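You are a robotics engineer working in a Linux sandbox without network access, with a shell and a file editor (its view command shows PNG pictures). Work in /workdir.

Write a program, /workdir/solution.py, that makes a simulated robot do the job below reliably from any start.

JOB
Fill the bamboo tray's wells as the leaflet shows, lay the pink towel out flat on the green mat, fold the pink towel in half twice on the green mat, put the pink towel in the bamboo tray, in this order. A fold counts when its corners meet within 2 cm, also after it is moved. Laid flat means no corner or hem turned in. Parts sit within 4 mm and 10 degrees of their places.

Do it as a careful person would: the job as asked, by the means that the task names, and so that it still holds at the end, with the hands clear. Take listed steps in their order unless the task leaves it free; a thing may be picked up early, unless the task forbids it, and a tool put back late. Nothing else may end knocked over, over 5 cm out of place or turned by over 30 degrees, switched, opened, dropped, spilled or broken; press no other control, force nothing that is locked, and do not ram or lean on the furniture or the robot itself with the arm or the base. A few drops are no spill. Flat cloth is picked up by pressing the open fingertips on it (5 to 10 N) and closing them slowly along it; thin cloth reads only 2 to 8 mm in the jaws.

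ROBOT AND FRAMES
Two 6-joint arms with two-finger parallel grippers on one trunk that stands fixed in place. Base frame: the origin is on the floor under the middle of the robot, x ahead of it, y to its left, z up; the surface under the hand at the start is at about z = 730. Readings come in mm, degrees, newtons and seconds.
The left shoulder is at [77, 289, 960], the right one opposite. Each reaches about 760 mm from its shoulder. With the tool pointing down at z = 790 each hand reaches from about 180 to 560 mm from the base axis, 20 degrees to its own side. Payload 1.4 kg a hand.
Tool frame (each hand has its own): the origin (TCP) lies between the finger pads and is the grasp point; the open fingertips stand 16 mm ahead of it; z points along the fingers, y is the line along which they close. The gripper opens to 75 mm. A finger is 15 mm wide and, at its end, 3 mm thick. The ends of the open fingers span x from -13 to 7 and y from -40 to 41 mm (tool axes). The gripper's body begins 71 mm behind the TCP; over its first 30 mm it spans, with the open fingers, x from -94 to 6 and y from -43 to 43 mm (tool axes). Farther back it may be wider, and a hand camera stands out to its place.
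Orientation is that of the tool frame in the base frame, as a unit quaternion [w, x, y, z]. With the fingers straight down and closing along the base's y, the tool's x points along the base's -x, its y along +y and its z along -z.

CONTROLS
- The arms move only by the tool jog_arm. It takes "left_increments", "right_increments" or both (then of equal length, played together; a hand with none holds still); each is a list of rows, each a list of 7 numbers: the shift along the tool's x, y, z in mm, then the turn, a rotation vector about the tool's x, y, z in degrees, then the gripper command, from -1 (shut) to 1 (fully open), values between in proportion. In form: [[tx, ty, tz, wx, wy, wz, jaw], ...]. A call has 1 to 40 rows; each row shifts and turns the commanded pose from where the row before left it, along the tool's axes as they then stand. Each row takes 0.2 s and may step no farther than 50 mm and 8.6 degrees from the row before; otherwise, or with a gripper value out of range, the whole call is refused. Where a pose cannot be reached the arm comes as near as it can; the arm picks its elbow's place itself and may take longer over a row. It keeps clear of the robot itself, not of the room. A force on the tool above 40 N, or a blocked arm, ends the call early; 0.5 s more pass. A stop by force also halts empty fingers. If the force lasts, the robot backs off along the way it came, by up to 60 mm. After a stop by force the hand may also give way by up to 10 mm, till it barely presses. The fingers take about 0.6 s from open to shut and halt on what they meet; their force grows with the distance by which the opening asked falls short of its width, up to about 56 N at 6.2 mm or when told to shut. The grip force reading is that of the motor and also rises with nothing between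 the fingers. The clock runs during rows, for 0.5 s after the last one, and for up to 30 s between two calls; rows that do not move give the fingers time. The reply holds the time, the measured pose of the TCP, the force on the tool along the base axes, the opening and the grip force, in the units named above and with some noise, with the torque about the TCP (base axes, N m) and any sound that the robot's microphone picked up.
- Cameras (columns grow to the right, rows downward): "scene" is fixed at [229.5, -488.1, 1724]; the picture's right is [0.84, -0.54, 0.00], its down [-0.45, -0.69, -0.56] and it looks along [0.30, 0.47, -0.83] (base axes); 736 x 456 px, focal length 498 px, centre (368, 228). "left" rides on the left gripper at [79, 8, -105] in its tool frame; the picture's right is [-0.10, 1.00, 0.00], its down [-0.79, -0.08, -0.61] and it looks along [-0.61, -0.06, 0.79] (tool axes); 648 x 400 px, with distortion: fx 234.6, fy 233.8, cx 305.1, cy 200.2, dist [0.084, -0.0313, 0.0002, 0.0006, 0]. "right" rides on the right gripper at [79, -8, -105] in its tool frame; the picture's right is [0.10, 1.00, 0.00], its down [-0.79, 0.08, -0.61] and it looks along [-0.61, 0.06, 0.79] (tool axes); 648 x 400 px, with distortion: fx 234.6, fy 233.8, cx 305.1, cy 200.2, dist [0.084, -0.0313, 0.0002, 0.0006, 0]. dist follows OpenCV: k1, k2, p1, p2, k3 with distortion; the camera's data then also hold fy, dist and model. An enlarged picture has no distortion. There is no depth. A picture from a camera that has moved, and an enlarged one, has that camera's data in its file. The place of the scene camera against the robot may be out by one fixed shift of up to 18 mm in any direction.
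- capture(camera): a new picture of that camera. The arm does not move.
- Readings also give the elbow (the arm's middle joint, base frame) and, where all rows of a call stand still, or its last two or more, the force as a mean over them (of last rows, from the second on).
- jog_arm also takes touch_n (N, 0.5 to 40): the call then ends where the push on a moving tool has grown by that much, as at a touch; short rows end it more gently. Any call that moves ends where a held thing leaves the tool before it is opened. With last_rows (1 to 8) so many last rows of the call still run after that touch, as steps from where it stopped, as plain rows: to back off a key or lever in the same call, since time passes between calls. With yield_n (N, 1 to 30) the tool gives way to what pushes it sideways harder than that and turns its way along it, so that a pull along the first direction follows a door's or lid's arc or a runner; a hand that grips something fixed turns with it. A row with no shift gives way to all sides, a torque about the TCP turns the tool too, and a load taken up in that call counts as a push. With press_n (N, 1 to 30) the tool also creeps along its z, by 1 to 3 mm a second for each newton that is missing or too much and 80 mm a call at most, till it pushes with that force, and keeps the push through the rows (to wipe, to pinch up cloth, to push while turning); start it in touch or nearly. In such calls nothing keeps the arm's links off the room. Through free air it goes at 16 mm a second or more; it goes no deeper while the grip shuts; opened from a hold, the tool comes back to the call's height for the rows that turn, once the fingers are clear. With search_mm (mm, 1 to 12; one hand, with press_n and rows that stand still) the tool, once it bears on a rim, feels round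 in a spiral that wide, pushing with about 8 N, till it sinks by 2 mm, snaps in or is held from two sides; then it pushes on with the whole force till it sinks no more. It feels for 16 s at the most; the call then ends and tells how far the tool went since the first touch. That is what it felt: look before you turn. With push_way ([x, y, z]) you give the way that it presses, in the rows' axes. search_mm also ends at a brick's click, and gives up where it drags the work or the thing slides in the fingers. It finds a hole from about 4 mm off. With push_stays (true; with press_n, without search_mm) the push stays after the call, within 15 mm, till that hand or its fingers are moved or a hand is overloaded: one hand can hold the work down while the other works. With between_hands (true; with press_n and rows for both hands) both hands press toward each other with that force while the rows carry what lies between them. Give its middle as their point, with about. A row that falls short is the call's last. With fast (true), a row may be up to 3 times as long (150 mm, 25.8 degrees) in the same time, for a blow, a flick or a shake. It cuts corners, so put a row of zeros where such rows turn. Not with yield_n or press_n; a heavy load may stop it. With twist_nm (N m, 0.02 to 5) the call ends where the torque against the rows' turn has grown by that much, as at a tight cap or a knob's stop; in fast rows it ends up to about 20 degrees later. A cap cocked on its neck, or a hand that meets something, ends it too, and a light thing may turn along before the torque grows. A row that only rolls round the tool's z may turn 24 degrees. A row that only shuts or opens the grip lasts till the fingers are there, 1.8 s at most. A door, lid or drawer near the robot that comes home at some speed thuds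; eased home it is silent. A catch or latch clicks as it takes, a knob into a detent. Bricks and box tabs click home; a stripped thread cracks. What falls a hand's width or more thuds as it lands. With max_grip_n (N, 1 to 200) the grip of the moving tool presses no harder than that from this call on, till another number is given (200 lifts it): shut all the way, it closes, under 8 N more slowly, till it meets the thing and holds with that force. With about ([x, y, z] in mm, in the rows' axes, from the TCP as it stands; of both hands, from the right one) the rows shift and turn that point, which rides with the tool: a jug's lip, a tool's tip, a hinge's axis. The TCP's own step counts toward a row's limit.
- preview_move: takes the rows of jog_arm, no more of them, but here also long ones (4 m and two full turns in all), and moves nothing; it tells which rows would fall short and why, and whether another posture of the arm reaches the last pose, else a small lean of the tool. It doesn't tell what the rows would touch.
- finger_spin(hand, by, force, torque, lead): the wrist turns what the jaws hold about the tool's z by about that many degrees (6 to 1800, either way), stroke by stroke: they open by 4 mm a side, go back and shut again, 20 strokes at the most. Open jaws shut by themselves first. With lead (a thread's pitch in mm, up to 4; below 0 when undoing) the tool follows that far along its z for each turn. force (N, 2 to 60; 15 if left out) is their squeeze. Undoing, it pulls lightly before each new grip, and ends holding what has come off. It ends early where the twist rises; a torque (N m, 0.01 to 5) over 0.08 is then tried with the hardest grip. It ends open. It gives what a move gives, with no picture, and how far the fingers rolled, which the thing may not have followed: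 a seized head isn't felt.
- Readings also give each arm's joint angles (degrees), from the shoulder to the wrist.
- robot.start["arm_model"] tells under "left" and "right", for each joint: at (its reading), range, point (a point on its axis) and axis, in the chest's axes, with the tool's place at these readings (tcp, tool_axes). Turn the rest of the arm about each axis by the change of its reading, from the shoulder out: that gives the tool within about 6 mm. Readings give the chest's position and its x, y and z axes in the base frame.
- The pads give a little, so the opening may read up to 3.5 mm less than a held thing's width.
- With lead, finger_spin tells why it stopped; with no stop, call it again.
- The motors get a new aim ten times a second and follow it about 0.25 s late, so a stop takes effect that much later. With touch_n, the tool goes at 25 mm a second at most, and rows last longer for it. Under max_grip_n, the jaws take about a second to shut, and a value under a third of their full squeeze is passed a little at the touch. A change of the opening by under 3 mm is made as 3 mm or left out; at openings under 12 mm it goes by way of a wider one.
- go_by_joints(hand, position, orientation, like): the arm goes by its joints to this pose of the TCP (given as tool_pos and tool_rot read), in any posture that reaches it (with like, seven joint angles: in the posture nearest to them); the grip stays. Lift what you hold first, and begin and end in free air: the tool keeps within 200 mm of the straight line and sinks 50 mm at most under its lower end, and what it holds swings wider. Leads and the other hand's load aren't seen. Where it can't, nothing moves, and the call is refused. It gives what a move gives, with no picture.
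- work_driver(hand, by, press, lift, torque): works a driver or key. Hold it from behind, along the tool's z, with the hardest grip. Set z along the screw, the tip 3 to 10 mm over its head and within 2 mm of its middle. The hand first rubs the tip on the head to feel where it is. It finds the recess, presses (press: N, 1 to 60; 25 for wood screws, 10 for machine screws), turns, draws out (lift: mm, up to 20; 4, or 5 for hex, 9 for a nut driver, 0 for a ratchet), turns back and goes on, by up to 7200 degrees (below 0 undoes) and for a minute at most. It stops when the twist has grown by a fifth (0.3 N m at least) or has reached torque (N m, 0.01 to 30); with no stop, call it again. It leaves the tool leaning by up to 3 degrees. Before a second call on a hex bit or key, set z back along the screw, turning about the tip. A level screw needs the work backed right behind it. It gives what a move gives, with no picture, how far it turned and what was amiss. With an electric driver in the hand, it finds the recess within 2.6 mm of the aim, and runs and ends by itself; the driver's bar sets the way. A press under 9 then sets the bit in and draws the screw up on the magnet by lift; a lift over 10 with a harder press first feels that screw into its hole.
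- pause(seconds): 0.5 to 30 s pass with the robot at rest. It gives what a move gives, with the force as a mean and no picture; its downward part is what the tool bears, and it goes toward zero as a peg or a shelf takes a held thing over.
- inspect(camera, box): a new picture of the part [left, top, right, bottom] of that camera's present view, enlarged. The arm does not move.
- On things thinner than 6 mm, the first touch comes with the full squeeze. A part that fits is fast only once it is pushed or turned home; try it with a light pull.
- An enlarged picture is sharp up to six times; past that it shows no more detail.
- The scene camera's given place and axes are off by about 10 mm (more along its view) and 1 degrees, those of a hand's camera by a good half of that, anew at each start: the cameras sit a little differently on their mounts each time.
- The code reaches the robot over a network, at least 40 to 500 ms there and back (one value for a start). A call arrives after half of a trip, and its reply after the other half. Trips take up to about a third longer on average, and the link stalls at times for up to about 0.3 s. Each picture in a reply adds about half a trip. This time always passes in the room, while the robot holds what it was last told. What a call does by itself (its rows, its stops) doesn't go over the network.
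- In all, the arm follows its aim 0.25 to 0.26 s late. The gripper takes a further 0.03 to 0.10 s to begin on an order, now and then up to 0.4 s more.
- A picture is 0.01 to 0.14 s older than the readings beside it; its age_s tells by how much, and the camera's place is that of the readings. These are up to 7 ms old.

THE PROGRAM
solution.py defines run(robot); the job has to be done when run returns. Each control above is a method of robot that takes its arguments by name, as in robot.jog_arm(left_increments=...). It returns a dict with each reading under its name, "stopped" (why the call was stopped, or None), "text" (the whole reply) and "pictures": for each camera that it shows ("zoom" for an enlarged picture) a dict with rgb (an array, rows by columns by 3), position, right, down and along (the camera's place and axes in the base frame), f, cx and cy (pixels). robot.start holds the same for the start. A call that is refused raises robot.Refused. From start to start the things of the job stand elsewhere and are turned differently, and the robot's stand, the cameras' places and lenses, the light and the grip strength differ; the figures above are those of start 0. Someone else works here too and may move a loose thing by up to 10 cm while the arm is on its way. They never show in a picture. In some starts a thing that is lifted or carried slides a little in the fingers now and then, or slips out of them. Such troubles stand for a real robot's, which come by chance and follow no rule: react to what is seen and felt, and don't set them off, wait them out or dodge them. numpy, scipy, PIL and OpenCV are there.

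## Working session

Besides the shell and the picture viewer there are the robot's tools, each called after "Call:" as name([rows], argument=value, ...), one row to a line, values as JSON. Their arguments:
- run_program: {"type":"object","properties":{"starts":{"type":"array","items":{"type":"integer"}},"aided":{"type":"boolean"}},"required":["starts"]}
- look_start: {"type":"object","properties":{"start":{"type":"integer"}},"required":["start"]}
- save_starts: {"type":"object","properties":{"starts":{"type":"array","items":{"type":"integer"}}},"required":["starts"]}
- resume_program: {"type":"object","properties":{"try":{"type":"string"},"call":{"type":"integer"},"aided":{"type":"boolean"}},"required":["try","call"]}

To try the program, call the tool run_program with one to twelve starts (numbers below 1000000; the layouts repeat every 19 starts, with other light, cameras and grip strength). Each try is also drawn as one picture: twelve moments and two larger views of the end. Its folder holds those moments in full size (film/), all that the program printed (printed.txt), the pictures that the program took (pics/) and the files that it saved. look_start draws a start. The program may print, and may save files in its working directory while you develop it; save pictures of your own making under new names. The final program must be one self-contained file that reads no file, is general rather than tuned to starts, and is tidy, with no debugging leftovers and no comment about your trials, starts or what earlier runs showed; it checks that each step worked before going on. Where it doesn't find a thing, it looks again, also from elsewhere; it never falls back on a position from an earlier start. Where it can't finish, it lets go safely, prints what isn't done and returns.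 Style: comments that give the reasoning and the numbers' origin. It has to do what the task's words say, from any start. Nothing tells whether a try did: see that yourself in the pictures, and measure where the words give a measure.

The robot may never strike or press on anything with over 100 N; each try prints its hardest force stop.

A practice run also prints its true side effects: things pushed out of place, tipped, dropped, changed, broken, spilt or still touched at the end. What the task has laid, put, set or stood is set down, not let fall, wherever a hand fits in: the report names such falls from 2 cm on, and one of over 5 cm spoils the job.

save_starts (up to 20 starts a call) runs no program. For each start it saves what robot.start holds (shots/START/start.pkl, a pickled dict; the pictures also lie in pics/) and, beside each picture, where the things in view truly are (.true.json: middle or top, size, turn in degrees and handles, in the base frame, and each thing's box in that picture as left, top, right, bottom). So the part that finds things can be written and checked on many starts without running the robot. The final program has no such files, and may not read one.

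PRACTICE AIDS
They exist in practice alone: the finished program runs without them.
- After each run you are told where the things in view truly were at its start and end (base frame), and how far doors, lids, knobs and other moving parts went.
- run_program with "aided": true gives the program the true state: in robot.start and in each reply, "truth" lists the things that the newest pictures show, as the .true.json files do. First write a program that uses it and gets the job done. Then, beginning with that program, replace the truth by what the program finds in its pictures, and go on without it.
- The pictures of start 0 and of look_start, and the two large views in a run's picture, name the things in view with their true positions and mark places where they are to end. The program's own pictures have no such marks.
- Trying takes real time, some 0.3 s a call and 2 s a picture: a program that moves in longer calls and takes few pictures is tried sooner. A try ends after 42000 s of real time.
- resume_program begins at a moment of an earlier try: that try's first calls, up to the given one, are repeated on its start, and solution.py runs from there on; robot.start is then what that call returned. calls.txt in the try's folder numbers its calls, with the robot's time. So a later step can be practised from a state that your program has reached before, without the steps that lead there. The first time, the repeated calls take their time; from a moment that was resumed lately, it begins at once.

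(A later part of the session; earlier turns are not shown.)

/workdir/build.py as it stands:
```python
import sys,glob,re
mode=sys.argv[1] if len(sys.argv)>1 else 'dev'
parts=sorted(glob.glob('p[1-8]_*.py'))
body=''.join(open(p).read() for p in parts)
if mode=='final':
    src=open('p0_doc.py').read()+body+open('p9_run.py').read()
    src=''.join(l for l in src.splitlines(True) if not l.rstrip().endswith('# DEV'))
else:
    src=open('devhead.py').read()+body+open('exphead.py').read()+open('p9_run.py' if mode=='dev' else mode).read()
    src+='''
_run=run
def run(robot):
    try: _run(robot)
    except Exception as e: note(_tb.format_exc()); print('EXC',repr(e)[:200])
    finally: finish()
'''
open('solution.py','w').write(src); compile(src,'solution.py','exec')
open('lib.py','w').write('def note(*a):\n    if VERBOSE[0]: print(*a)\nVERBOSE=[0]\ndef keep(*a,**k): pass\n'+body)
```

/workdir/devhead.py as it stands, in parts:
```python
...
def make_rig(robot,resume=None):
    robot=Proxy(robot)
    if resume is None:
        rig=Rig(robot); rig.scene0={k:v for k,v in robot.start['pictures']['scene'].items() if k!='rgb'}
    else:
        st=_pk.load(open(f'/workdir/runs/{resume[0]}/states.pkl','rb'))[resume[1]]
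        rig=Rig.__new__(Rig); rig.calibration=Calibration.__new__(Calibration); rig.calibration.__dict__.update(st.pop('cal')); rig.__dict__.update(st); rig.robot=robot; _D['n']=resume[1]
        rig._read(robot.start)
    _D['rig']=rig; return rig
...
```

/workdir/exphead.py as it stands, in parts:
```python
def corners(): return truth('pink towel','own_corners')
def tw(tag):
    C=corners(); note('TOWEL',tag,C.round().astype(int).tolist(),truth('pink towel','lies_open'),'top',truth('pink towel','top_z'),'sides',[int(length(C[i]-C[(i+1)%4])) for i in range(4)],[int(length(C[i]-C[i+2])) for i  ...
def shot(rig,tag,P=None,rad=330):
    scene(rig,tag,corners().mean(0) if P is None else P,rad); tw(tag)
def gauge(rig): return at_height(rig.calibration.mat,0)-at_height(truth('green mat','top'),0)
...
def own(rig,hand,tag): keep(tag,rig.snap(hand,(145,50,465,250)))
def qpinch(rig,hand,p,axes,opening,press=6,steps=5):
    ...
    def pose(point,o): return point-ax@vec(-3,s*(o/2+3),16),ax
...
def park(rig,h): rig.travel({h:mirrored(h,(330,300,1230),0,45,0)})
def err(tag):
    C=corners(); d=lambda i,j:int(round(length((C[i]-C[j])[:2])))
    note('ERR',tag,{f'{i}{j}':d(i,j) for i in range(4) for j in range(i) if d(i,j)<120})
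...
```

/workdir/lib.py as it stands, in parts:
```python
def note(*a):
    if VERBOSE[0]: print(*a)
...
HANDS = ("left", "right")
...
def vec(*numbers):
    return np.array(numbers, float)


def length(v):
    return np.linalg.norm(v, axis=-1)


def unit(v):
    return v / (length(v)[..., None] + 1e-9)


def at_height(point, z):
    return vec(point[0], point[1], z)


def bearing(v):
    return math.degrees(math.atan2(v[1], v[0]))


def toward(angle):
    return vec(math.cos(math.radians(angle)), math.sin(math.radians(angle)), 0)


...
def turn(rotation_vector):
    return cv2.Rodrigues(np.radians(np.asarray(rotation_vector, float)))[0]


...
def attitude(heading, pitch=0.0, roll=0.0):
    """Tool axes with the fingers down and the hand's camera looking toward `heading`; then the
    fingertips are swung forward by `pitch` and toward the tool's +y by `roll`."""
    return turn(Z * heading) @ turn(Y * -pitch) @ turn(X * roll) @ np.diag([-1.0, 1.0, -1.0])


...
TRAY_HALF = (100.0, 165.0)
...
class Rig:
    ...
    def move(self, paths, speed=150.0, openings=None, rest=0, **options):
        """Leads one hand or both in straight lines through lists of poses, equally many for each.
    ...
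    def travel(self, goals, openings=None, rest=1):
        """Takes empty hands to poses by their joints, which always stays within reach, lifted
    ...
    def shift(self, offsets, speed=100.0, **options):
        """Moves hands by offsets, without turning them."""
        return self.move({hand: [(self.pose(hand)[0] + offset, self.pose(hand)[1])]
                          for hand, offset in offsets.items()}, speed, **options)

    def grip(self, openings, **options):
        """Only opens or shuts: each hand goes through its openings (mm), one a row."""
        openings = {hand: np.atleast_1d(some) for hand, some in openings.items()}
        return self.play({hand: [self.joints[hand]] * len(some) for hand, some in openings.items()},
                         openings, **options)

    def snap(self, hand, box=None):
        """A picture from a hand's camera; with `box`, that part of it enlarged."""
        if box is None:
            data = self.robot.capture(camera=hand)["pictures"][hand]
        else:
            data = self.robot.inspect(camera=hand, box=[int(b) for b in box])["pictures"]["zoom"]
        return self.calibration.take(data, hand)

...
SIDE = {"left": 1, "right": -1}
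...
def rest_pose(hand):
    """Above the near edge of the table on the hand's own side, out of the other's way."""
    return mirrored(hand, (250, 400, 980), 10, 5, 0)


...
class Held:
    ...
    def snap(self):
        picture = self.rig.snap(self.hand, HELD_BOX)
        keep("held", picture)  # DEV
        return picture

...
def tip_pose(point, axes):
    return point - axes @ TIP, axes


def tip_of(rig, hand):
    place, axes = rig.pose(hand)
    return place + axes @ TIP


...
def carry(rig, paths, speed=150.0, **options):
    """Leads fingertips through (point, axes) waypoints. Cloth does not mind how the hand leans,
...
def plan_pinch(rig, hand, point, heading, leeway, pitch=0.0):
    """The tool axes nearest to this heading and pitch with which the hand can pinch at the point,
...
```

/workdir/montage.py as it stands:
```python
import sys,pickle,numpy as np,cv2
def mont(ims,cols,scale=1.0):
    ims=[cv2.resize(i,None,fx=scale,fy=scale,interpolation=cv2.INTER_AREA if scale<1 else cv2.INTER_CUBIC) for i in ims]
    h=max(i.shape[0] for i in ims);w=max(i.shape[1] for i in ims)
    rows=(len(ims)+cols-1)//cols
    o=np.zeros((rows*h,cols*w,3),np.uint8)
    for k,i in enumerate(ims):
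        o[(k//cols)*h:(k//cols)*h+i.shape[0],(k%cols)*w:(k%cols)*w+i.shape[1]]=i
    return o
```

```bash
cd /workdir && awk '/^def run\(robot\)/{f=1} f' runs/026_start15/solution.py | head -24; ./lg 026_start15 'TOWEL|PINCH|ERR' 220 | head -12; awk '/^def run\(robot\)/{f=1} f' runs/019_start15/solution.py | head -24
```

```text
def run(robot):
    rig=make_rig(robot,('013_start15',105)); rig.snap('left')
    C=corners()+gauge(rig); rig.travel({h:rest_pose(h) for h in HANDS})
    v=unit(at_height(C[3]+C[0]-C[2]-C[1],0)); yaw=bearing(v)-90
    P={'left':at_height((C[0]+C[3])/2,730)-13*v,'right':at_height((C[1]+C[2])/2,730)+13*v}; A={h:attitude(yaw-90*SIDE[h]) for h in HANDS}
    for h in HANDS: qpinch(rig,h,P[h],A[h],50,8,7); own(rig,h,'aown')
    tw('pinched'); d=length(P['left']-P['right']); A={h:attitude(-90*SIDE[h]) for h in HANDS}
    def go(ks,sp,**k): return carry(rig,{h:[(vec(x,30+SIDE[h]*d/2,730+z),leaning(A[h],X,l)) for x,z,l in ks] for h in HANDS},sp,**k)
    go(((357,70,0),(357,160,0),(230,160,0)),90,rest=3); shot(rig,'ahang',vec(230,30,820),300)
    go(((250,138,0),(340,105,0),(390,62,-5),(420,36,-10),(440,12,-15)),110,rest=1); tw('adown')
    rig.grip({h:40 for h in HANDS}); rig.shift({h:80*Z for h in HANDS}); park(rig,'left'); shot(rig,'afree'); err('a')
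    C=corners()+gauge(rig); v=unit(at_height(C[3]+C[0]-C[2]-C[1],0)); u=np.cross(v,Z)
    midfold(rig,'right',at_height(C.mean(0),730)+u*64,v,209,56,vec(360,-150,730),-Y,'b')
    see_towel(rig,truth('pink towel','corners'),1)

_run=run
def run(robot):
    try: _run(robot)
    except Exception as e: note(_tb.format_exc()); print('EXC',repr(e)[:200])
    finally: finish()
#113 182s PINCH left [-2.1  2.5  3.3] [0.3 4.5 2.9] 5.9
#119 200s PINCH right [ 1.1 -0.6  2.1] [-0.1 -1.9  2.2] 6.6
#120 200s TOWEL pinched [[228, 231, 733], [249, -186, 735], [486, -178, 733], [466, 240, 733]] 0.92 top 749.0 sides [417, 237, 418, 238] [483, 478]
#122 205s TOWEL ahang [[207, 246, 763], [211, -165, 761], [228, -171, 757], [231, 244, 761]] 0.14 top 897.0 sides [411, 18, 415, 24] [417, 409]
#123 208s TOWEL adown [[331, 241, 739], [352, -175, 741], [355, -178, 733], [340, 239, 733]] 0.49 top 758.0 sides [416, 9, 417, 11] [419, 414]
#127 216s TOWEL afree [[331, 241, 739], [350, -174, 742], [353, -177, 733], [339, 239, 733]] 0.5 top 759.0 sides [415, 9, 416, 10] [418, 413]
#127 216s ERR a {'21': 4, '30': 8}
#133 229s PINCH right [-2.   0.1  3.9] [-3.1  1.9  3.7] 9.4
#133 229s TOWEL bpinched [[333, 232, 741], [355, -160, 742], [358, -164, 733], [340, 229, 733]] 0.47 top 758.0 sides [392, 10, 393, 11] [396, 389]
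#138 237s TOWEL bhang [[348, 203, 758], [348, 155, 764], [358, 169, 749], [361, 190, 750]] 0.1 top 992.0 sides [48, 22, 21, 20] [36, 39]
#139 243s TOWEL bdown [[294, 57, 744], [296, 17, 736], [314, 53, 733], [310, 63, 738]] 0.26 top 769.0 sides [40, 40, 11, 18] [23, 48]
#142 246s TOWEL bfree [[294, 58, 744], [296, 17, 736], [314, 53, 733], [310, 63, 738]] 0.27 top 765.0 sides [41, 40, 11, 17] [23, 48]
def run(robot):
    rig=make_rig(robot,('013_start15',105)); rig.snap('left')
    C=corners()+gauge(rig); tw('start')
    K={'left':0,'right':1}; F={'left':3,'right':2}
    u=unit(at_height(C[3]+C[2]-C[0]-C[1],0)); v=np.cross(Z,u); yaw=bearing(u)
    rig.travel({h:rest_pose(h) for h in HANDS})
    ax={}; 
    for h in HANDS:
        p=C[K[h]]+11.5*u-SIDE[h]*v*11.5
        ax[h],cost=plan_pinch(rig,h,p,yaw-45*SIDE[h],20); note('cost',cost); qpinch(rig,h,p,ax[h],44)
    tw('pinched')
    d=398
    W=vec(270,20,0); A={h:attitude(-45*SIDE[h],0) for h in HANDS}
    def go(ks,speed,**k): return carry(rig,{h:[(to_base(W,(a,SIDE[h]*d/2,730+z)),A[h]) for a,z in ks] for h in HANDS},speed,**k)
    go(((-25,50),(30,200),(-35,280)),150,rest=3); tw('hang')
    go(((-25,250),(10,215),(150,125)),130,rest=1); tw('half')
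    C=corners()+gauge(rig)
    T={h:at_height(C[F[h]],730)+X*11-SIDE[h]*Y*10 for h in HANDS}
    def go2(ks,speed,**k): return carry(rig,{h:[(T[h]+vec(a,0,z),A[h]) for a,z in ks] for h in HANDS},speed,**k)
    go2(((190,90),),100);  shot(rig,'far',to_base(W,(0,0,780)),420); 
    go2(((140,95),(50,60)),100,rest=2); shot(rig,'back',to_base(W,(0,0,780)),420); note('rel',rel(rig,'left',0),rel(rig,'right',1))
    C=corners()+gauge(rig)
    T={h:at_height(C[F[h]],730)+X*11-SIDE[h]*Y*10 for h in HANDS}
    go2(((10,30),(0,16)),80,rest=1); rig.settle({h:tip_pose(T[h]+Z*16,rig.pose(h)[1]) for h in HANDS},1.5,1)
```

```bash
cd /workdir && cat > exp.py <<'E'
def run(robot):
    rig=make_rig(robot,('013_start15',105)); rig.calibration.empty_wells=set(range(5)); rig.standing=[(0,0,*TRAY_HALF)]; rig.snap('left')
    C=corners()+gauge(rig); tw('start'); rig.travel({h:rest_pose(h) for h in HANDS})
    u=unit(at_height(C[3]+C[2]-C[0]-C[1],0)); v=np.cross(Z,u); yaw=bearing(u)
    P={'right':at_height((C[0]+C[1])/2,730)+13*u+3*v,'left':at_height((C[2]+C[3])/2,730)-13*u+3*v}
    A={h:plan_pinch(rig,h,P[h],yaw,0)[0] for h in HANDS}; note('A',{h:math.degrees(math.asin(-A[h][2,0])) for h in HANDS})
    for h in HANDS: qpinch(rig,h,P[h],A[h],50,8,7); own(rig,h,'aown')
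    tw('pinched'); d=length(P['left']-P['right']); A={h:turn(Z*-yaw)@A[h] for h in HANDS}; y0=P['left'][1]
    def go(ks,sp,**k): return carry(rig,{h:[(vec(400+SIDE[h]*d/2,y,730+z),A[h]) for y,z in ks] for h in HANDS},sp,**k)
    go(((y0,100),(y0,232),(250,232)),90,rest=3); shot(rig,'ahang',vec(400,200,850),350); note(rig.width,tip_of(rig,'left'),tip_of(rig,'right'))
    go(((230,208),(130,172),(20,92),(-30,40),(-55,13)),110,rest=1); shot(rig,'adown')
    rig.grip({h:40 for h in HANDS}); rig.shift({h:80*Z for h in HANDS}); rig.travel({h:rest_pose(h) for h in HANDS}); park(rig,'left'); shot(rig,'afree'); err('a')
E
python build.py exp.py
```

```text
(no output)
```

Call:
resume_program(try="013_start15", call=105, aided=true)

```text
start 15: the program ran to its end; ended at 190 s after 21 calls; force stops 0; side effects: none; picture: runs/044_start15/film.png
truly, at the start (base frame, mm): base coat bottle middle [435.0, -405.0, 772.0], turned -90.0 degrees; colour coat bottle middle [370.0, -355.0, 772.0], turned -90.0 degrees; gloss coat bottle middle [305.0, -305.0, 772.0], turned -90.0 degrees; nail oil bottle middle [440.0, -305.0, 772.0], turned -90.0 degrees; sanding block middle [300.0, -403.0, 772.0], turned -90.0 degrees; pink towel middle [484.0, 207.0, 755.0], its own corners [[554.0, 289.0, 733.0], [438.0, 221.0, 733.0], [368.0, 155.0, 733.0], [628.0, 228.0, 733.0]], 26% lying open; green mat top [510.0, -35.0, 730.0], turned 90.0 degrees; bamboo tray top [373.0, -355.0, 735.0], turned -90.0 degrees; bamboo tray middle [400.0, -355.0, 743.0], turned -90.0 degrees; swatch stick middle [474.0, -568.0, 748.0], turned 89.0 degrees; swatch stick middle [508.0, -568.0, 748.0], turned 90.0 degrees
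truly, at the end (base frame, mm): base coat bottle middle [435.0, -405.0, 772.0], turned -90.0 degrees; colour coat bottle middle [370.0, -355.0, 772.0], turned -90.0 degrees; gloss coat bottle middle [305.0, -305.0, 772.0], turned -90.0 degrees; nail oil bottle middle [440.0, -305.0, 772.0], turned -90.0 degrees; sanding block middle [300.0, -403.0, 772.0], turned -90.0 degrees; pink towel middle [398.0, 55.0, 737.0], its own corners [[227.0, 218.0, 734.0], [327.0, -165.0, 735.0], [583.0, -60.0, 733.0], [503.0, 234.0, 733.0]], 86% lying open; green mat top [510.0, -35.0, 730.0], turned 90.0 degrees; bamboo tray top [373.0, -355.0, 735.0], turned -90.0 degrees; leaflet middle [738.0, -121.0, 863.0], turned -105.0 degrees
EXC Trouble("the way is out of the left arm's reach")
```

```bash
cd /workdir && ./lg 044_start15 'TOWEL|PINCH|ERR|A |Error|Trouble|short|left.:' 220; python kv.py 044_start15 : 3 440
```

```text
#106 0s TOWEL start [[209, 225, 734], [229, -188, 735], [502, -178, 733], [485, 240, 733]] 1.0 top 738.0 sides [413, 273, 418, 276] [498, 498]
#107 164s A {'left': 5.0, 'right': -20.0}
#113 176s PINCH left [-3.2  1.2  4.1] [-3.1 -1.1  4.1] 3.5
#115 180s   jog 16  r [285.0, -27.3, 849.3] F[-2.6, -1.8, -0.5] w49.5 g0.0 ['right hand out of reach, approached as far as the arm can: row 13 (row 13: the arm would meet the other arm; short by 9.0 mm and 1.0 degrees)']
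#119 185s   jog 12 {'press_n': 8, 'push_way': [-0.342, -0.0, 0.94]} r [233.7, 30.8, 763.1] F[-0.1, -0.6, 3.6] w49.5 g0.1 ["right hand out of reach, approached as far as the arm can: row 4 (row 4: the arm would meet the r
#120 186s   jog 7 {'press_n': 8, 'push_way': [-0.342, -0.0, 0.94]} r [234.2, 32.2, 762.2] F[0.2, 0.2, 1.7] w35.9 g0.1 ["right hand out of reach, approached as far as the arm can: row 2 (row 2: the arm would meet the robo
#120 186s PINCH right [ 1.3  2.7 16.7] [ 1.9  4.2 15.7] 35.9
#121 186s TOWEL pinched [[219, 227, 734], [237, -188, 735], [511, -158, 733], [496, 220, 733]] 0.97 top 746.0 sides [415, 275, 378, 277] [483, 483]
#122 187s   jog 32  l [485.6, 31.4, 765.4] F[-5.7, 3.5, -0.1] w3.5 g53.8 r [249.9, 32.5, 786.0] F[0.6, 0.8, -1.4] w0.0 g41.7 ['left hand out of reach, approached as far as the arm can: row 3 (row 3: the arm would meet th
#123 187s TOWEL ahang [[227, 222, 734], [244, -183, 735], [519, -159, 733], [501, 221, 733]] 0.96 top 761.0 sides [405, 276, 380, 274] [480, 478]
#123 187s {'left': 3.5, 'right': 0.0} [484.9  27.3 749.7] [243.8  19.1 769.7]
#124 189s   jog 33  l [494.0, 87.9, 815.1] F[-1.8, 0.6, -1.3] w3.5 g53.9 r [257.7, 91.1, 835.9] F[-2.8, -4.7, -0.2] w0.0 g41.8 ['left hand out of reach, approached as far as the arm can: row 5 (row 5: the arm would meet 
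#125 189s TOWEL adown [[227, 218, 734], [326, -165, 735], [583, -61, 733], [503, 234, 733]] 0.86 top 811.0 sides [395, 277, 305, 276] [452, 436]
    raise Trouble(f"the way is out of the {hand} arm's reach")
<run_path>.Trouble: the way is out of the left arm's reach
```

View /workdir/v/a.png

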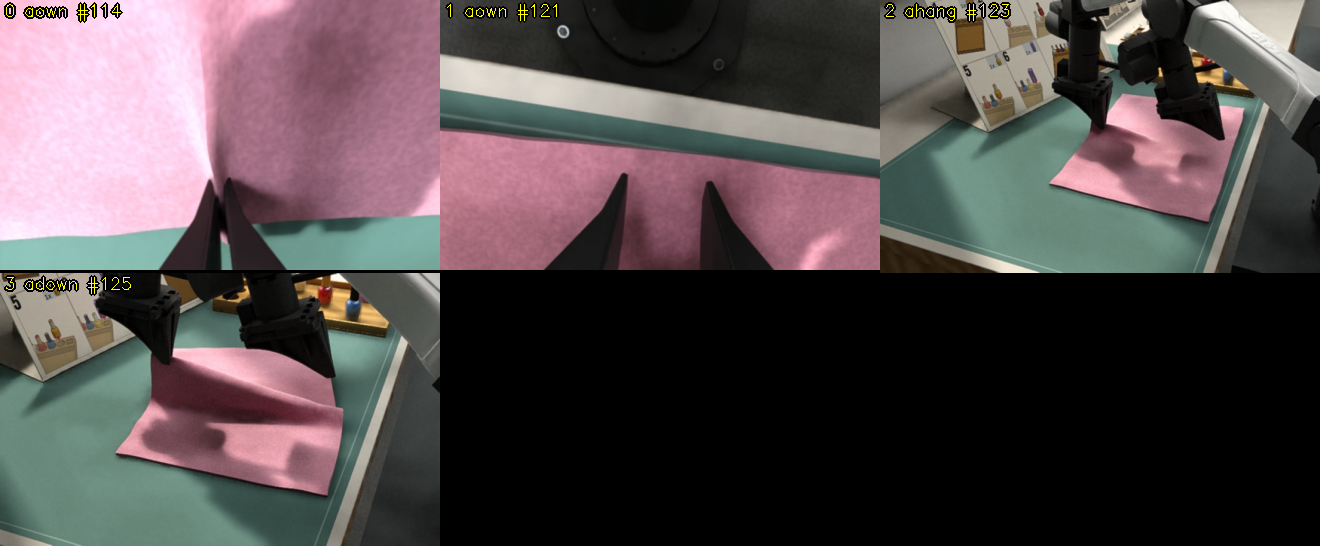

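```bash
cd /workdir; ./lg 044_start15 'would' 420 | sed 's/F\[[^]]*\]//g'; python kv.py 044_start15 2 1 1000
```

```text
#115 180s   jog 16  r [285.0, -27.3, 849.3]  w49.5 g0.0 ['right hand out of reach, approached as far as the arm can: row 13 (row 13: the arm would meet the other arm; short by 9.0 mm and 1.0 degrees)']
#119 185s   jog 12 {'press_n': 8, 'push_way': [-0.342, -0.0, 0.94]} r [233.7, 30.8, 763.1]  w49.5 g0.1 ["right hand out of reach, approached as far as the arm can: row 4 (row 4: the arm would meet the robot's body; short by 0.0 mm and 0.0 degrees)", 'the right forearm leant on something, up to 7 N']
#120 186s   jog 7 {'press_n': 8, 'push_way': [-0.342, -0.0, 0.94]} r [234.2, 32.2, 762.2]  w35.9 g0.1 ["right hand out of reach, approached as far as the arm can: row 2 (row 2: the arm would meet the robot's body; short by 0.0 mm and 0.0 degrees)", 'the right forearm leant on something, up to 8 N']
#122 187s   jog 32  l [485.6, 31.4, 765.4]  w3.5 g53.8 r [249.9, 32.5, 786.0]  w0.0 g41.7 ['left hand out of reach, approached as far as the arm can: row 3 (row 3: the arm would meet the other arm; short by 12.0 mm and 0.0 degrees)', 'the right forearm leant on something, up to 9 N']
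#124 189s   jog 33  l [494.0, 87.9, 815.1]  w3.5 g53.9 r [257.7, 91.1, 835.9]  w0.0 g41.8 ['left hand out of reach, approached as far as the arm can: row 5 (row 5: the arm would meet the other arm; short by 12.0 mm and 0.0 degrees)', 'right hand out of reach, approached as far as the arm can: row 5 (row 5: the arm would meet the other arm; short by 6.0 mm and 0.0 degrees)']
```

View /workdir/runs/044_start15/film.png

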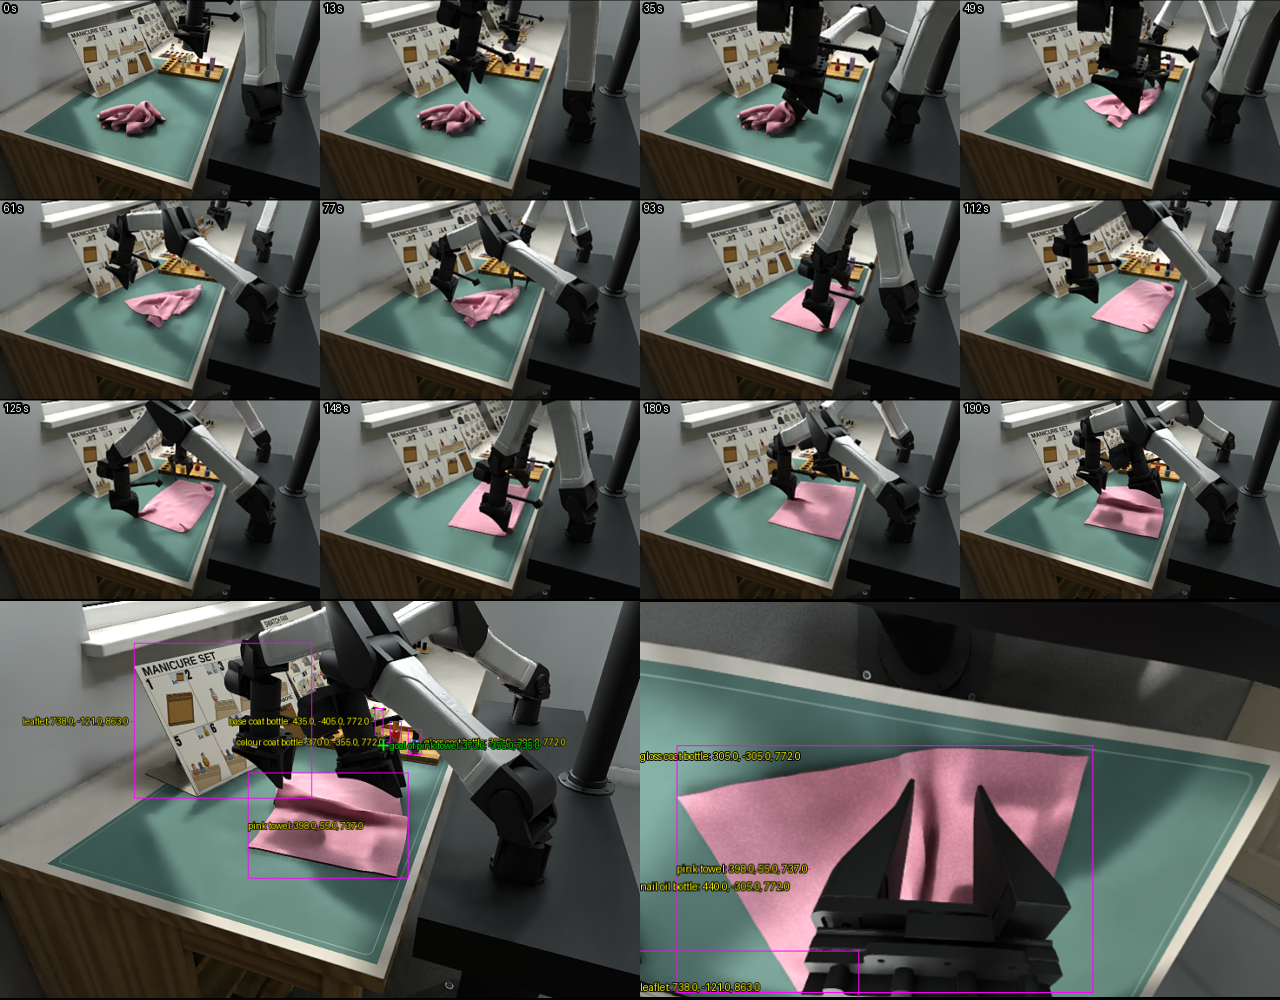

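```bash
cd /workdir && cat > exp.py <<'E'
def run(robot):
    rig=make_rig(robot,('013_start15',105)); rig.calibration.empty_wells=set(range(5)); rig.standing=[(0,0,*TRAY_HALF)]; rig.snap('left')
    C=corners()+gauge(rig); tw('start'); rig.travel({h:rest_pose(h) for h in HANDS})
    u=unit(at_height(C[3]+C[2]-C[0]-C[1],0)); v=np.cross(Z,u); yaw=bearing(u)
    P={'left':at_height((C[2]+C[3])/2,730)-13*u+3*v}; A={'left':attitude(yaw,12),'right':attitude(yaw,0)}
    qpinch(rig,'left',P['left'],A['left'],50,8,7); carry(rig,{'left':[(P['left']+u*50+Z*12,A['left'])]},60,rest=1)
    C=corners()+gauge(rig); tw('dragged'); P['right']=at_height((C[0]+C[1])/2,730)+13*u+3*v
    rig.travel({'right':tip_pose(P['right']+vec(0,-130,90),A['right'])},{'right':50}); rig.move({'right':[tip_pose(P['right']+vec(0,0,50),A['right'])]})
    qpinch(rig,'right',P['right'],A['right'],50,8,7)
    tw('pinched'); d=250; A={h:turn(Z*-yaw)@A[h] for h in HANDS}; y0=P['left'][1]
    def go(ks,sp,**k): return carry(rig,{h:[(vec(410+SIDE[h]*d/2,y,730+z),A[h]) for y,z in ks] for h in HANDS},sp,**k)
    go(((y0,100),(y0,232),(220,232)),90,rest=3); shot(rig,'ahang',vec(400,200,850),350); note(rig.width,tip_of(rig,'left'),tip_of(rig,'right'))
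    go(((200,208),(110,172),(10,92),(-40,40),(-65,13)),110,rest=1); shot(rig,'adown')
    rig.grip({h:40 for h in HANDS}); rig.shift({h:80*Z for h in HANDS}); rig.travel({h:rest_pose(h) for h in HANDS}); park(rig,'left'); shot(rig,'afree'); err('a')
E
python build.py exp.py
```

```text
(no output)
```

Call:
resume_program(try="013_start15", call=105, aided=true)

```text
start 15: the program ran to its end; ended at 203 s after 20 calls; force stops 0; side effects: none; picture: runs/045_start15/film.png
truly, at the start (base frame, mm): base coat bottle middle [435.0, -405.0, 772.0], turned -90.0 degrees; colour coat bottle middle [370.0, -355.0, 772.0], turned -90.0 degrees; gloss coat bottle middle [305.0, -305.0, 772.0], turned -90.0 degrees; nail oil bottle middle [440.0, -305.0, 772.0], turned -90.0 degrees; sanding block middle [300.0, -403.0, 772.0], turned -90.0 degrees; pink towel middle [484.0, 207.0, 755.0], its own corners [[554.0, 289.0, 733.0], [438.0, 221.0, 733.0], [368.0, 155.0, 733.0], [628.0, 228.0, 733.0]], 26% lying open; green mat top [510.0, -35.0, 730.0], turned 90.0 degrees; bamboo tray top [373.0, -355.0, 735.0], turned -90.0 degrees; bamboo tray middle [400.0, -355.0, 743.0], turned -90.0 degrees; swatch stick middle [474.0, -568.0, 748.0], turned 89.0 degrees; swatch stick middle [508.0, -568.0, 748.0], turned 90.0 degrees
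truly, at the end (base frame, mm): base coat bottle middle [435.0, -405.0, 772.0], turned -90.0 degrees; colour coat bottle middle [370.0, -355.0, 772.0], turned -90.0 degrees; gloss coat bottle middle [305.0, -305.0, 772.0], turned -90.0 degrees; nail oil bottle middle [440.0, -305.0, 772.0], turned -90.0 degrees; sanding block middle [300.0, -403.0, 772.0], turned -90.0 degrees; pink towel middle [401.0, 80.0, 747.0], its own corners [[264.0, 93.0, 733.0], [285.0, 7.0, 733.0], [559.0, 44.0, 733.0], [539.0, 103.0, 733.0]], 31% lying open; green mat top [510.0, -35.0, 730.0], turned 90.0 degrees; bamboo tray top [373.0, -355.0, 735.0], turned -90.0 degrees; leaflet middle [738.0, -121.0, 863.0], turned -105.0 degrees
EXC Trouble("the way is out of the left arm's reach")
```

```bash
cd /workdir && ./lg 045_start15 'TOWEL|PINCH|ERR|A |Error|Trouble|would|left.:' 260; python kv.py 045_start15 : 3 440
```

```text
#106 0s TOWEL start [[209, 225, 734], [229, -188, 735], [502, -178, 733], [485, 240, 733]] 1.0 top 738.0 sides [413, 273, 418, 276] [498, 498]
#113 178s PINCH left [-2.2  1.8  4.9] [-0.3 -1.6  5.4] 3.5
#114 180s TOWEL dragged [[254, 218, 734], [276, -181, 735], [549, -158, 733], [528, 224, 733]] 0.95 top 749.0 sides [399, 273, 382, 274] [477, 477]
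#120 198s PINCH right [0.8 0.6 2.5] [0.5 0.6 2.5] 6.6
#120 198s TOWEL pinched [[246, 199, 734], [271, -167, 735], [549, -158, 733], [524, 225, 733]] 0.92 top 749.0 sides [366, 278, 383, 279] [468, 466]
#121 201s   jog 29  l [529.3, 35.0, 920.9] F[-0.9, -0.3, -0.5] w3.5 g54.0 r [286.3, 41.0, 915.2] F[1.7, -0.3, -1.7] w3.9 g53.9 ['right hand out of reach, approached as far as the arm can: row 11 (row 11: the arm would meet the other arm; short by 13.0 mm and 0
#122 201s TOWEL ahang [[270, 82, 733], [288, -26, 733], [564, -26, 734], [544, 104, 733]] 0.3 top 920.0 sides [109, 276, 131, 274] [313, 287]
#122 201s {'left': 3.5, 'right': 3.9} [532.9  28.8 906.9] [286.9  27.  896.6]
#123 202s   jog 27  l [530.7, 101.5, 929.2] F[4.6, -2.9, 1.3] w3.5 g54.3 r [284.3, 90.6, 928.4] F[-0.8, -3.8, -2.3] w3.9 g54.0 ['right hand out of reach, approached as far as the arm can: row 4 (row 4: the arm would meet the other arm; short by 14.0 mm and 2.0
#124 202s TOWEL adown [[270, 81, 733], [290, 24, 733], [566, 48, 734], [546, 103, 733]] 0.18 top 928.0 sides [60, 277, 58, 276] [297, 267]
    raise Trouble(f"the way is out of the {hand} arm's reach")
<run_path>.Trouble: the way is out of the left arm's reach
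```

View /workdir/v/a.png

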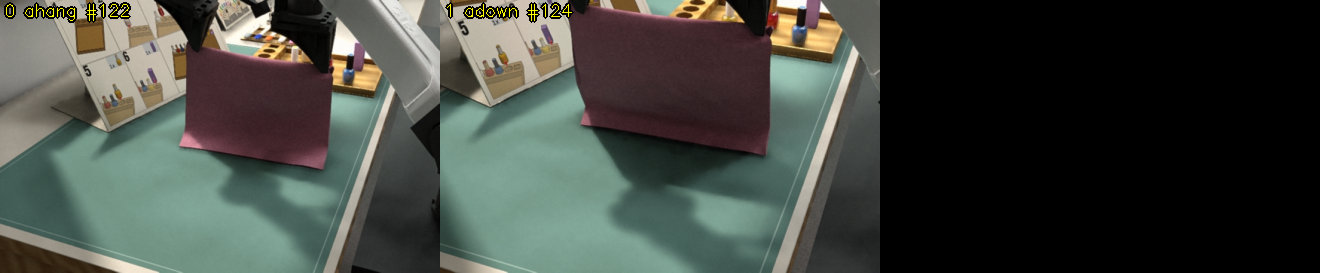

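```bash
cd /workdir && cat > exp.py <<'E'
def run(robot):
    rig=make_rig(robot,('045_start15',120)); rig.snap('left'); d=250
    def go(ks,sp,**k): return carry(rig,{h:[(vec(x,y,730+z)+toward(b)*SIDE[h]*d/2,attitude(b,12 if h=='left' else 0)) for x,y,z,b in ks] for h in HANDS},sp,**k)
    E=vec(480,40,0); L=toward(-50)
    def at(s,z): return (*(E+L*s)[:2],z,40)
    go(((410,40,60,8),(410,70,140,25),(400,130,232,40),at(-270,232)),90,rest=3); shot(rig,'ahang',vec(350,200,850),350); note(rig.width,tip_of(rig,'left'),tip_of(rig,'right'))
    go((at(-255,208),at(-175,172),at(-78,92),at(-27,40),at(0,13)),110,rest=1); shot(rig,'adown')
    rig.grip({h:40 for h in HANDS}); rig.shift({h:80*Z for h in HANDS}); rig.travel({h:rest_pose(h) for h in HANDS}); park(rig,'left'); shot(rig,'afree'); err('a')
E
python build.py exp.py
```

```text
(no output)
```

Call:
resume_program(try="045_start15", call=120, aided=true)

```text
start 15: the program ran to its end; ended at 198 s after 2 calls; force stops 0; side effects: mani towel is still touched; picture: runs/046_start15/film.png
truly, at the start (base frame, mm): base coat bottle middle [435.0, -405.0, 772.0], turned -90.0 degrees; colour coat bottle middle [370.0, -355.0, 772.0], turned -90.0 degrees; gloss coat bottle middle [305.0, -305.0, 772.0], turned -90.0 degrees; nail oil bottle middle [440.0, -305.0, 772.0], turned -90.0 degrees; sanding block middle [300.0, -403.0, 772.0], turned -90.0 degrees; pink towel middle [484.0, 207.0, 755.0], its own corners [[554.0, 289.0, 733.0], [438.0, 221.0, 733.0], [368.0, 155.0, 733.0], [628.0, 228.0, 733.0]], 26% lying open; green mat top [510.0, -35.0, 730.0], turned 90.0 degrees; bamboo tray top [373.0, -355.0, 735.0], turned -90.0 degrees; bamboo tray middle [400.0, -355.0, 743.0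], turned -90.0 degrees; swatch stick middle [474.0, -568.0, 748.0], turned 89.0 degrees; swatch stick middle [508.0, -568.0, 748.0], turned 90.0 degrees
truly, at the end (base frame, mm): nail oil bottle middle [440.0, -305.0, 772.0], turned -90.0 degrees; pink towel middle [401.0, 25.0, 734.0], its own corners [[246.0, 199.0, 734.0], [271.0, -167.0, 735.0], [549.0, -158.0, 733.0], [524.0, 225.0, 733.0]], 92% lying open; green mat top [510.0, -35.0, 730.0], turned 90.0 degrees; bamboo tray top [373.0, -355.0, 735.0], turned -90.0 degrees; leaflet middle [738.0, -121.0, 863.0], turned -105.0 degrees; bamboo tray middle [400.0, -355.0, 743.0], turned -90.0 degrees
EXC Refused('row 1 steps farther than a row can; nothing moved')
```

```bash
cd /workdir && ./lg 046_start15 'TOWEL|PINCH|ERR|A |Error|Trouble|would|left.:' 260; python kv.py 046_start15 : 3 440
```

```text
Traceback (most recent call last):
  File "/workdir/kv.py", line 31, in <module>
    save('a',mont([label(cv2.resize(K[i].rgb,None,fx=w/K[i].rgb.shape[1],fy=w/K[i].rgb.shape[1],interpolation=cv2.INTER_AREA),f'{i} {K[i].tag} #{K[i].n}') for i in idx],cols))
             ~~~~^^^^^^^^^^^^^^^^^^^^^^^^^^^^^^^^^^^^^^^^^^^^^^^^^^^^^^^^^^^^^^^^^^^^^^^^^^^^^^^^^^^^^^^^^^^^^^^^^^^^^^^^^^^^^^^^^^^^^^^^^^^^^^^^^^^^^^^^^^^^^^^^^^^^^^^^^^^^^
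  File "/workdir/montage.py", line 4, in mont
    h=max(i.shape[0] for i in ims);w=max(i.shape[1] for i in ims)
ValueError: max() iterable argument is empty
```

View /workdir/v/a.png

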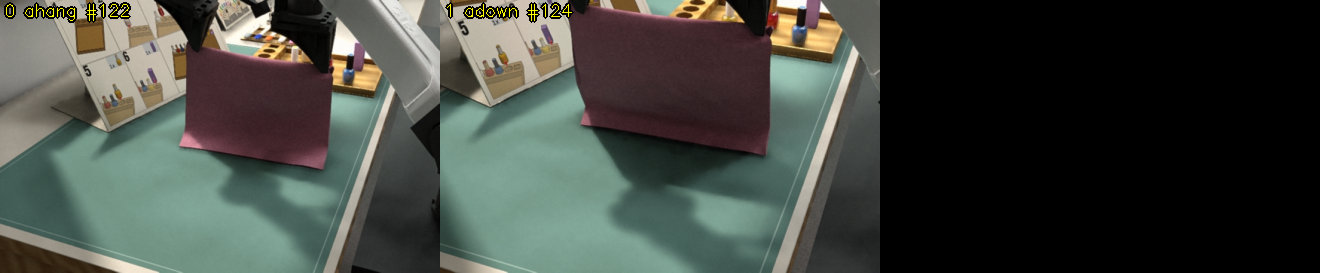

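```bash
cd /workdir && sed -i 's/        rig._read(robot.start)$/        rig._read(robot.start); rig.aim=dict(rig.joints)/' devhead.py && python build.py exp.py && rm v/a.png
```

```text
(no output)
```

Call:
resume_program(try="045_start15", call=120, aided=true)

```text
start 15: the program ran to its end; ended at 211 s after 6 calls; force stops 0; side effects: mani towel is still touched; picture: runs/047_start15/film.png
truly, at the start (base frame, mm): base coat bottle middle [435.0, -405.0, 772.0], turned -90.0 degrees; colour coat bottle middle [370.0, -355.0, 772.0], turned -90.0 degrees; gloss coat bottle middle [305.0, -305.0, 772.0], turned -90.0 degrees; nail oil bottle middle [440.0, -305.0, 772.0], turned -90.0 degrees; sanding block middle [300.0, -403.0, 772.0], turned -90.0 degrees; pink towel middle [484.0, 207.0, 755.0], its own corners [[554.0, 289.0, 733.0], [438.0, 221.0, 733.0], [368.0, 155.0, 733.0], [628.0, 228.0, 733.0]], 26% lying open; green mat top [510.0, -35.0, 730.0], turned 90.0 degrees; bamboo tray top [373.0, -355.0, 735.0], turned -90.0 degrees; bamboo tray middle [400.0, -355.0, 743.0], turned -90.0 degrees; swatch stick middle [474.0, -568.0, 748.0], turned 89.0 degrees; swatch stick middle [508.0, -568.0, 748.0], turned 90.0 degrees
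truly, at the end (base frame, mm): sanding block middle [300.0, -403.0, 772.0], turned -90.0 degrees; pink towel middle [432.0, 116.0, 736.0], its own corners [[258.0, 93.0, 740.0], [269.0, 104.0, 733.0], [485.0, 278.0, 733.0], [464.0, 280.0, 737.0]], 52% lying open; green mat top [510.0, -35.0, 730.0], turned 90.0 degrees; leaflet middle [738.0, -121.0, 863.0], turned -105.0 degrees; bamboo tray middle [400.0, -355.0, 743.0], turned -90.0 degrees
EXC Trouble("the way is out of the left arm's reach")
```

```bash
cd /workdir && ./lg 047_start15 'TOWEL|PINCH|ERR|A |Error|Trouble|would|left.:' 260; python kv.py 047_start15 : 3 440
```

```text
#123 204s TOWEL ahang [[191, 173, 772], [226, 153, 765], [421, 342, 772], [412, 341, 767]] 0.08 top 976.0 sides [40, 271, 10, 277] [285, 264]
#123 204s {'left': 3.5, 'right': 3.9} [399.  327.1 962.1] [211.9 168.9 957.8]
#125 209s TOWEL adown [[258, 92, 741], [269, 104, 733], [485, 278, 733], [465, 280, 736]] 0.49 top 758.0 sides [18, 277, 20, 279] [293, 263]
    raise Trouble(f"the way is out of the {hand} arm's reach")
<run_path>.Trouble: the way is out of the left arm's reach
```

View /workdir/v/a.png

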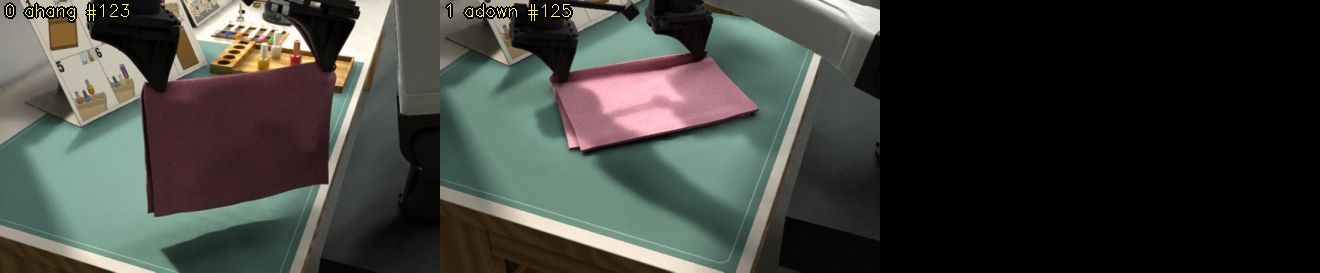

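```bash
cd /workdir && cat >> exphead.py <<'E'
def offs(tag,ref,order):
    """corners relative to corner `ref`"""
    C=corners(); P=C[:,:2]; mx=max(length(P[i]-P[j]) for i in order for j in order)
    note('OFF',tag,*[f'{k}:'+str((C[k]-at_height(C[ref],730)).round().astype(int).tolist()) for k in order],'max',int(round(mx)))
E
cat > exp.py <<'E'
def run(robot):
    rig=make_rig(robot,('047_start15',124)); rig.snap('left')
    rig.grip({h:40 for h in HANDS}); carry(rig,{h:[(tip_of(rig,h)+80*Z,rig.pose(h)[1])] for h in HANDS}); rig.travel({h:rest_pose(h) for h in HANDS}); park(rig,'left'); shot(rig,'afree'); err('a')
    C=corners()+gauge(rig); u=unit(at_height(C[3]+C[2]-C[0]-C[1],0)); v=np.cross(Z,u); yaw=bearing(u); note('yaw',yaw)
    open_c=at_height(C[1],730); crease=at_height((C[0]+C[1])/2,730)-v*203
    P={'left':open_c+19*u-19*v,'right':crease+21*u+21*v}; A={h:attitude(yaw-45*SIDE[h],20) for h in HANDS}
    rig.travel({'left':rest_pose('left')})
    for h in ('right','left'): qpinch(rig,h,P[h],A[h],62,10,8); own(rig,h,'bown')
    shot(rig,'bpinched'); d=length(P['left']-P['right']); M=(P['left']+P['right'])/2; note('d',d)
    def go(ks,sp,**k): return carry(rig,{h:[(vec(x,y,730+z)+toward(b+90)*SIDE[h]*d/2,attitude(b-45*SIDE[h],20)) for x,y,z,b in ks] for h in HANDS},sp,**k)
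    go(((*(M-15*u)[:2],40,yaw),(*(M+30*u)[:2],180,yaw),(350,50,290,15),(290,30,285,0)),110,rest=3); shot(rig,'bhang',vec(300,30,880),300); note(rig.width)
    go(((290,30,245,0),(330,30,205,0),(460,30,120,0)),110,rest=1); shot(rig,'bhalf',vec(380,30,780),250)
E
python build.py exp.py; rm v/a.png
```

```text
(no output)
```

Call:
resume_program(try="047_start15", call=124, aided=true)

```text
start 15: the program ran to its end; ended at 253 s after 24 calls; force stops 0; side effects: mani towel is still touched; picture: runs/048_start15/film.png
truly, at the start (base frame, mm): base coat bottle middle [435.0, -405.0, 772.0], turned -90.0 degrees; colour coat bottle middle [370.0, -355.0, 772.0], turned -90.0 degrees; gloss coat bottle middle [305.0, -305.0, 772.0], turned -90.0 degrees; nail oil bottle middle [440.0, -305.0, 772.0], turned -90.0 degrees; sanding block middle [300.0, -403.0, 772.0], turned -90.0 degrees; pink towel middle [484.0, 207.0, 755.0], its own corners [[554.0, 289.0, 733.0], [438.0, 221.0, 733.0], [368.0, 155.0, 733.0], [628.0, 228.0, 733.0]], 26% lying open; green mat top [510.0, -35.0, 730.0], turned 90.0 degrees; bamboo tray top [373.0, -355.0, 735.0], turned -90.0 degrees; bamboo tray middle [400.0, -355.0, 743.0], turned -90.0 degrees; swatch stick middle [474.0, -568.0, 748.0], turned 89.0 degrees; swatch stick middle [508.0, -568.0, 748.0], turned 90.0 degrees
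truly, at the end (base frame, mm): base coat bottle middle [435.0, -405.0, 772.0], turned -90.0 degrees; colour coat bottle middle [370.0, -355.0, 772.0], turned -90.0 degrees; gloss coat bottle middle [305.0, -305.0, 772.0], turned -90.0 degrees; nail oil bottle middle [440.0, -305.0, 772.0], turned -90.0 degrees; sanding block middle [300.0, -403.0, 772.0], turned -90.0 degrees; pink towel middle [417.0, -24.0, 765.0], its own corners [[398.0, -73.0, 750.0], [391.0, -94.0, 745.0], [368.0, 19.0, 733.0], [359.0, 47.0, 733.0]], 25% lying open; green mat top [510.0, -35.0, 730.0], turned 90.0 degrees; bamboo tray top [373.0, -355.0, 735.0], turned -90.0 degrees; leaflet middle [738.0, -121.0, 863.0], turned -105.0 degrees; bamboo tray middle [400.0, -355.0, 743.0], turned -90.0 degrees
```

```bash
cd /workdir && ./lg 048_start15 'TOWEL|PINCH|ERR|OFF|Error|Trouble|would|left.:|yaw| d ' 260; python kv.py 048_start15 : 3 440
```

```text
#130 219s TOWEL afree [[258, 93, 740], [269, 104, 733], [485, 278, 733], [464, 280, 737]] 0.52 top 754.0 sides [17, 277, 21, 278] [292, 262]
#130 219s ERR a {'10': 16, '32': 21}
#130 219s yaw 40.5
#135 234s PINCH right [-1.7  1.8  1.3] [-5.5  5.2  1. ] 7.8
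#138 238s   jog 5  l [284.7, 95.9, 789.4] F[-0.5, 0.1, 1.4] w61.6 g0.1 ["left hand out of reach, approached as far as the arm can: row 3 (row 3: the arm would meet the robot's body; short by 8.0 mm and 0.0 degrees)"]
#139 239s   jog 5  l [285.3, 95.3, 788.3] F[0.3, 0.3, 1.9] w61.6 g0.0 ["left hand out of reach, approached as far as the arm can: row 2 (row 2: the arm would meet the robot's body; short by 6.0 mm and 0.0 degrees)"]
#140 240s   jog 4  l [285.2, 95.3, 788.2] F[-0.6, -0.8, 1.9] w61.6 g0.2 ["left hand out of reach, approached as far as the arm can: row 2 (row 2: the arm would meet the robot's body; short by 8.0 mm and 0.0 degrees)"]
#141 241s   jog 12 {'press_n': 10, 'push_way': [0.342, -0.0, 0.94]} l [285.2, 95.4, 788.2] F[-0.1, 0.7, 1.6] w61.6 g0.0 ["left hand out of reach, approached as far as the arm can: row 1 (row 1: the arm would meet the robot's body; short by 0.0 mm and 0.0 degre
#142 243s PINCH left [-0.3  0.1 44. ] [-0.6  0.4 43.2] 0.0
#144 243s TOWEL bpinched [[266, 81, 739], [273, 95, 733], [485, 274, 733], [465, 276, 736]] 0.47 top 754.0 sides [16, 277, 20, 278] [291, 263]
#144 243s d 163.7
#146 250s TOWEL bhang [[268, -82, 859], [307, -95, 840], [366, 19, 733], [356, 47, 733]] 0.14 top 1023.0 sides [45, 167, 29, 200] [188, 184]
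#146 250s {'left': 0.0, 'right': 6.6}
#148 253s TOWEL bhalf [[398, -73, 750], [391, -94, 745], [368, 19, 733], [359, 47, 733]] 0.25 top 872.0 sides [22, 115, 29, 127] [98, 145]
```

View /workdir/v/a.png

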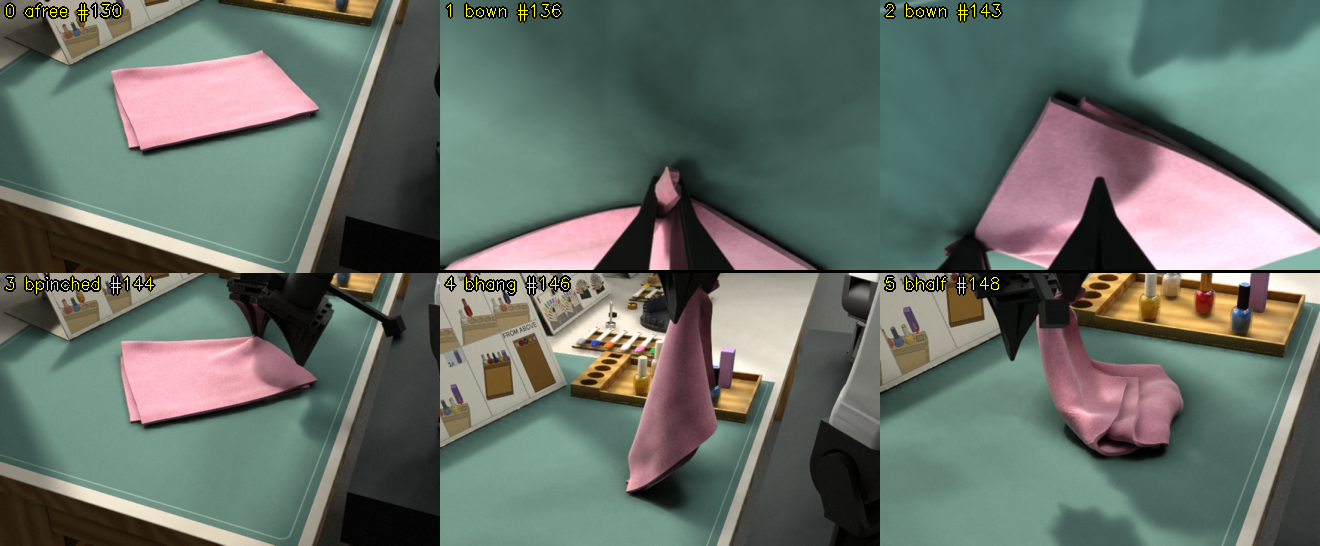

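```bash
cd /workdir && cat > exp.py <<'E'
def run(robot):
    rig=make_rig(robot,('048_start15',136)); rig.snap('left'); yaw=40.5; u=toward(yaw); v=np.cross(Z,u)
    C=corners()+gauge(rig); tw('r')
    P={'left':at_height(C[1],730)+17*u-19*v,'right':at_height(tip_of(rig,'right'),730)}
    qpinch(rig,'left',P['left'],attitude(yaw-55,5),62,10,8); own(rig,'left','bown')
    shot(rig,'bpinched'); d=length(P['left']-P['right']); M=(P['left']+P['right'])/2; note('d',d)
    def go(ks,sp,**k): return carry(rig,{h:[(vec(x,y,730+z)+toward(b+90)*SIDE[h]*d/2,attitude(b-45*SIDE[h],20)) for x,y,z,b in ks] for h in HANDS},sp,**k)
    go(((*(M+5*u)[:2],50,yaw),(*(M+40*u)[:2],180,yaw),(350,50,290,15),(290,30,285,0)),110,rest=3); shot(rig,'bhang',vec(300,30,880),300); note(rig.width)
    go(((290,30,245,0),(330,30,205,0),(460,30,120,0)),110,rest=1); shot(rig,'bhalf',vec(380,30,780),250)
E
python build.py exp.py; rm v/a.png
```

```text
(no output)
```

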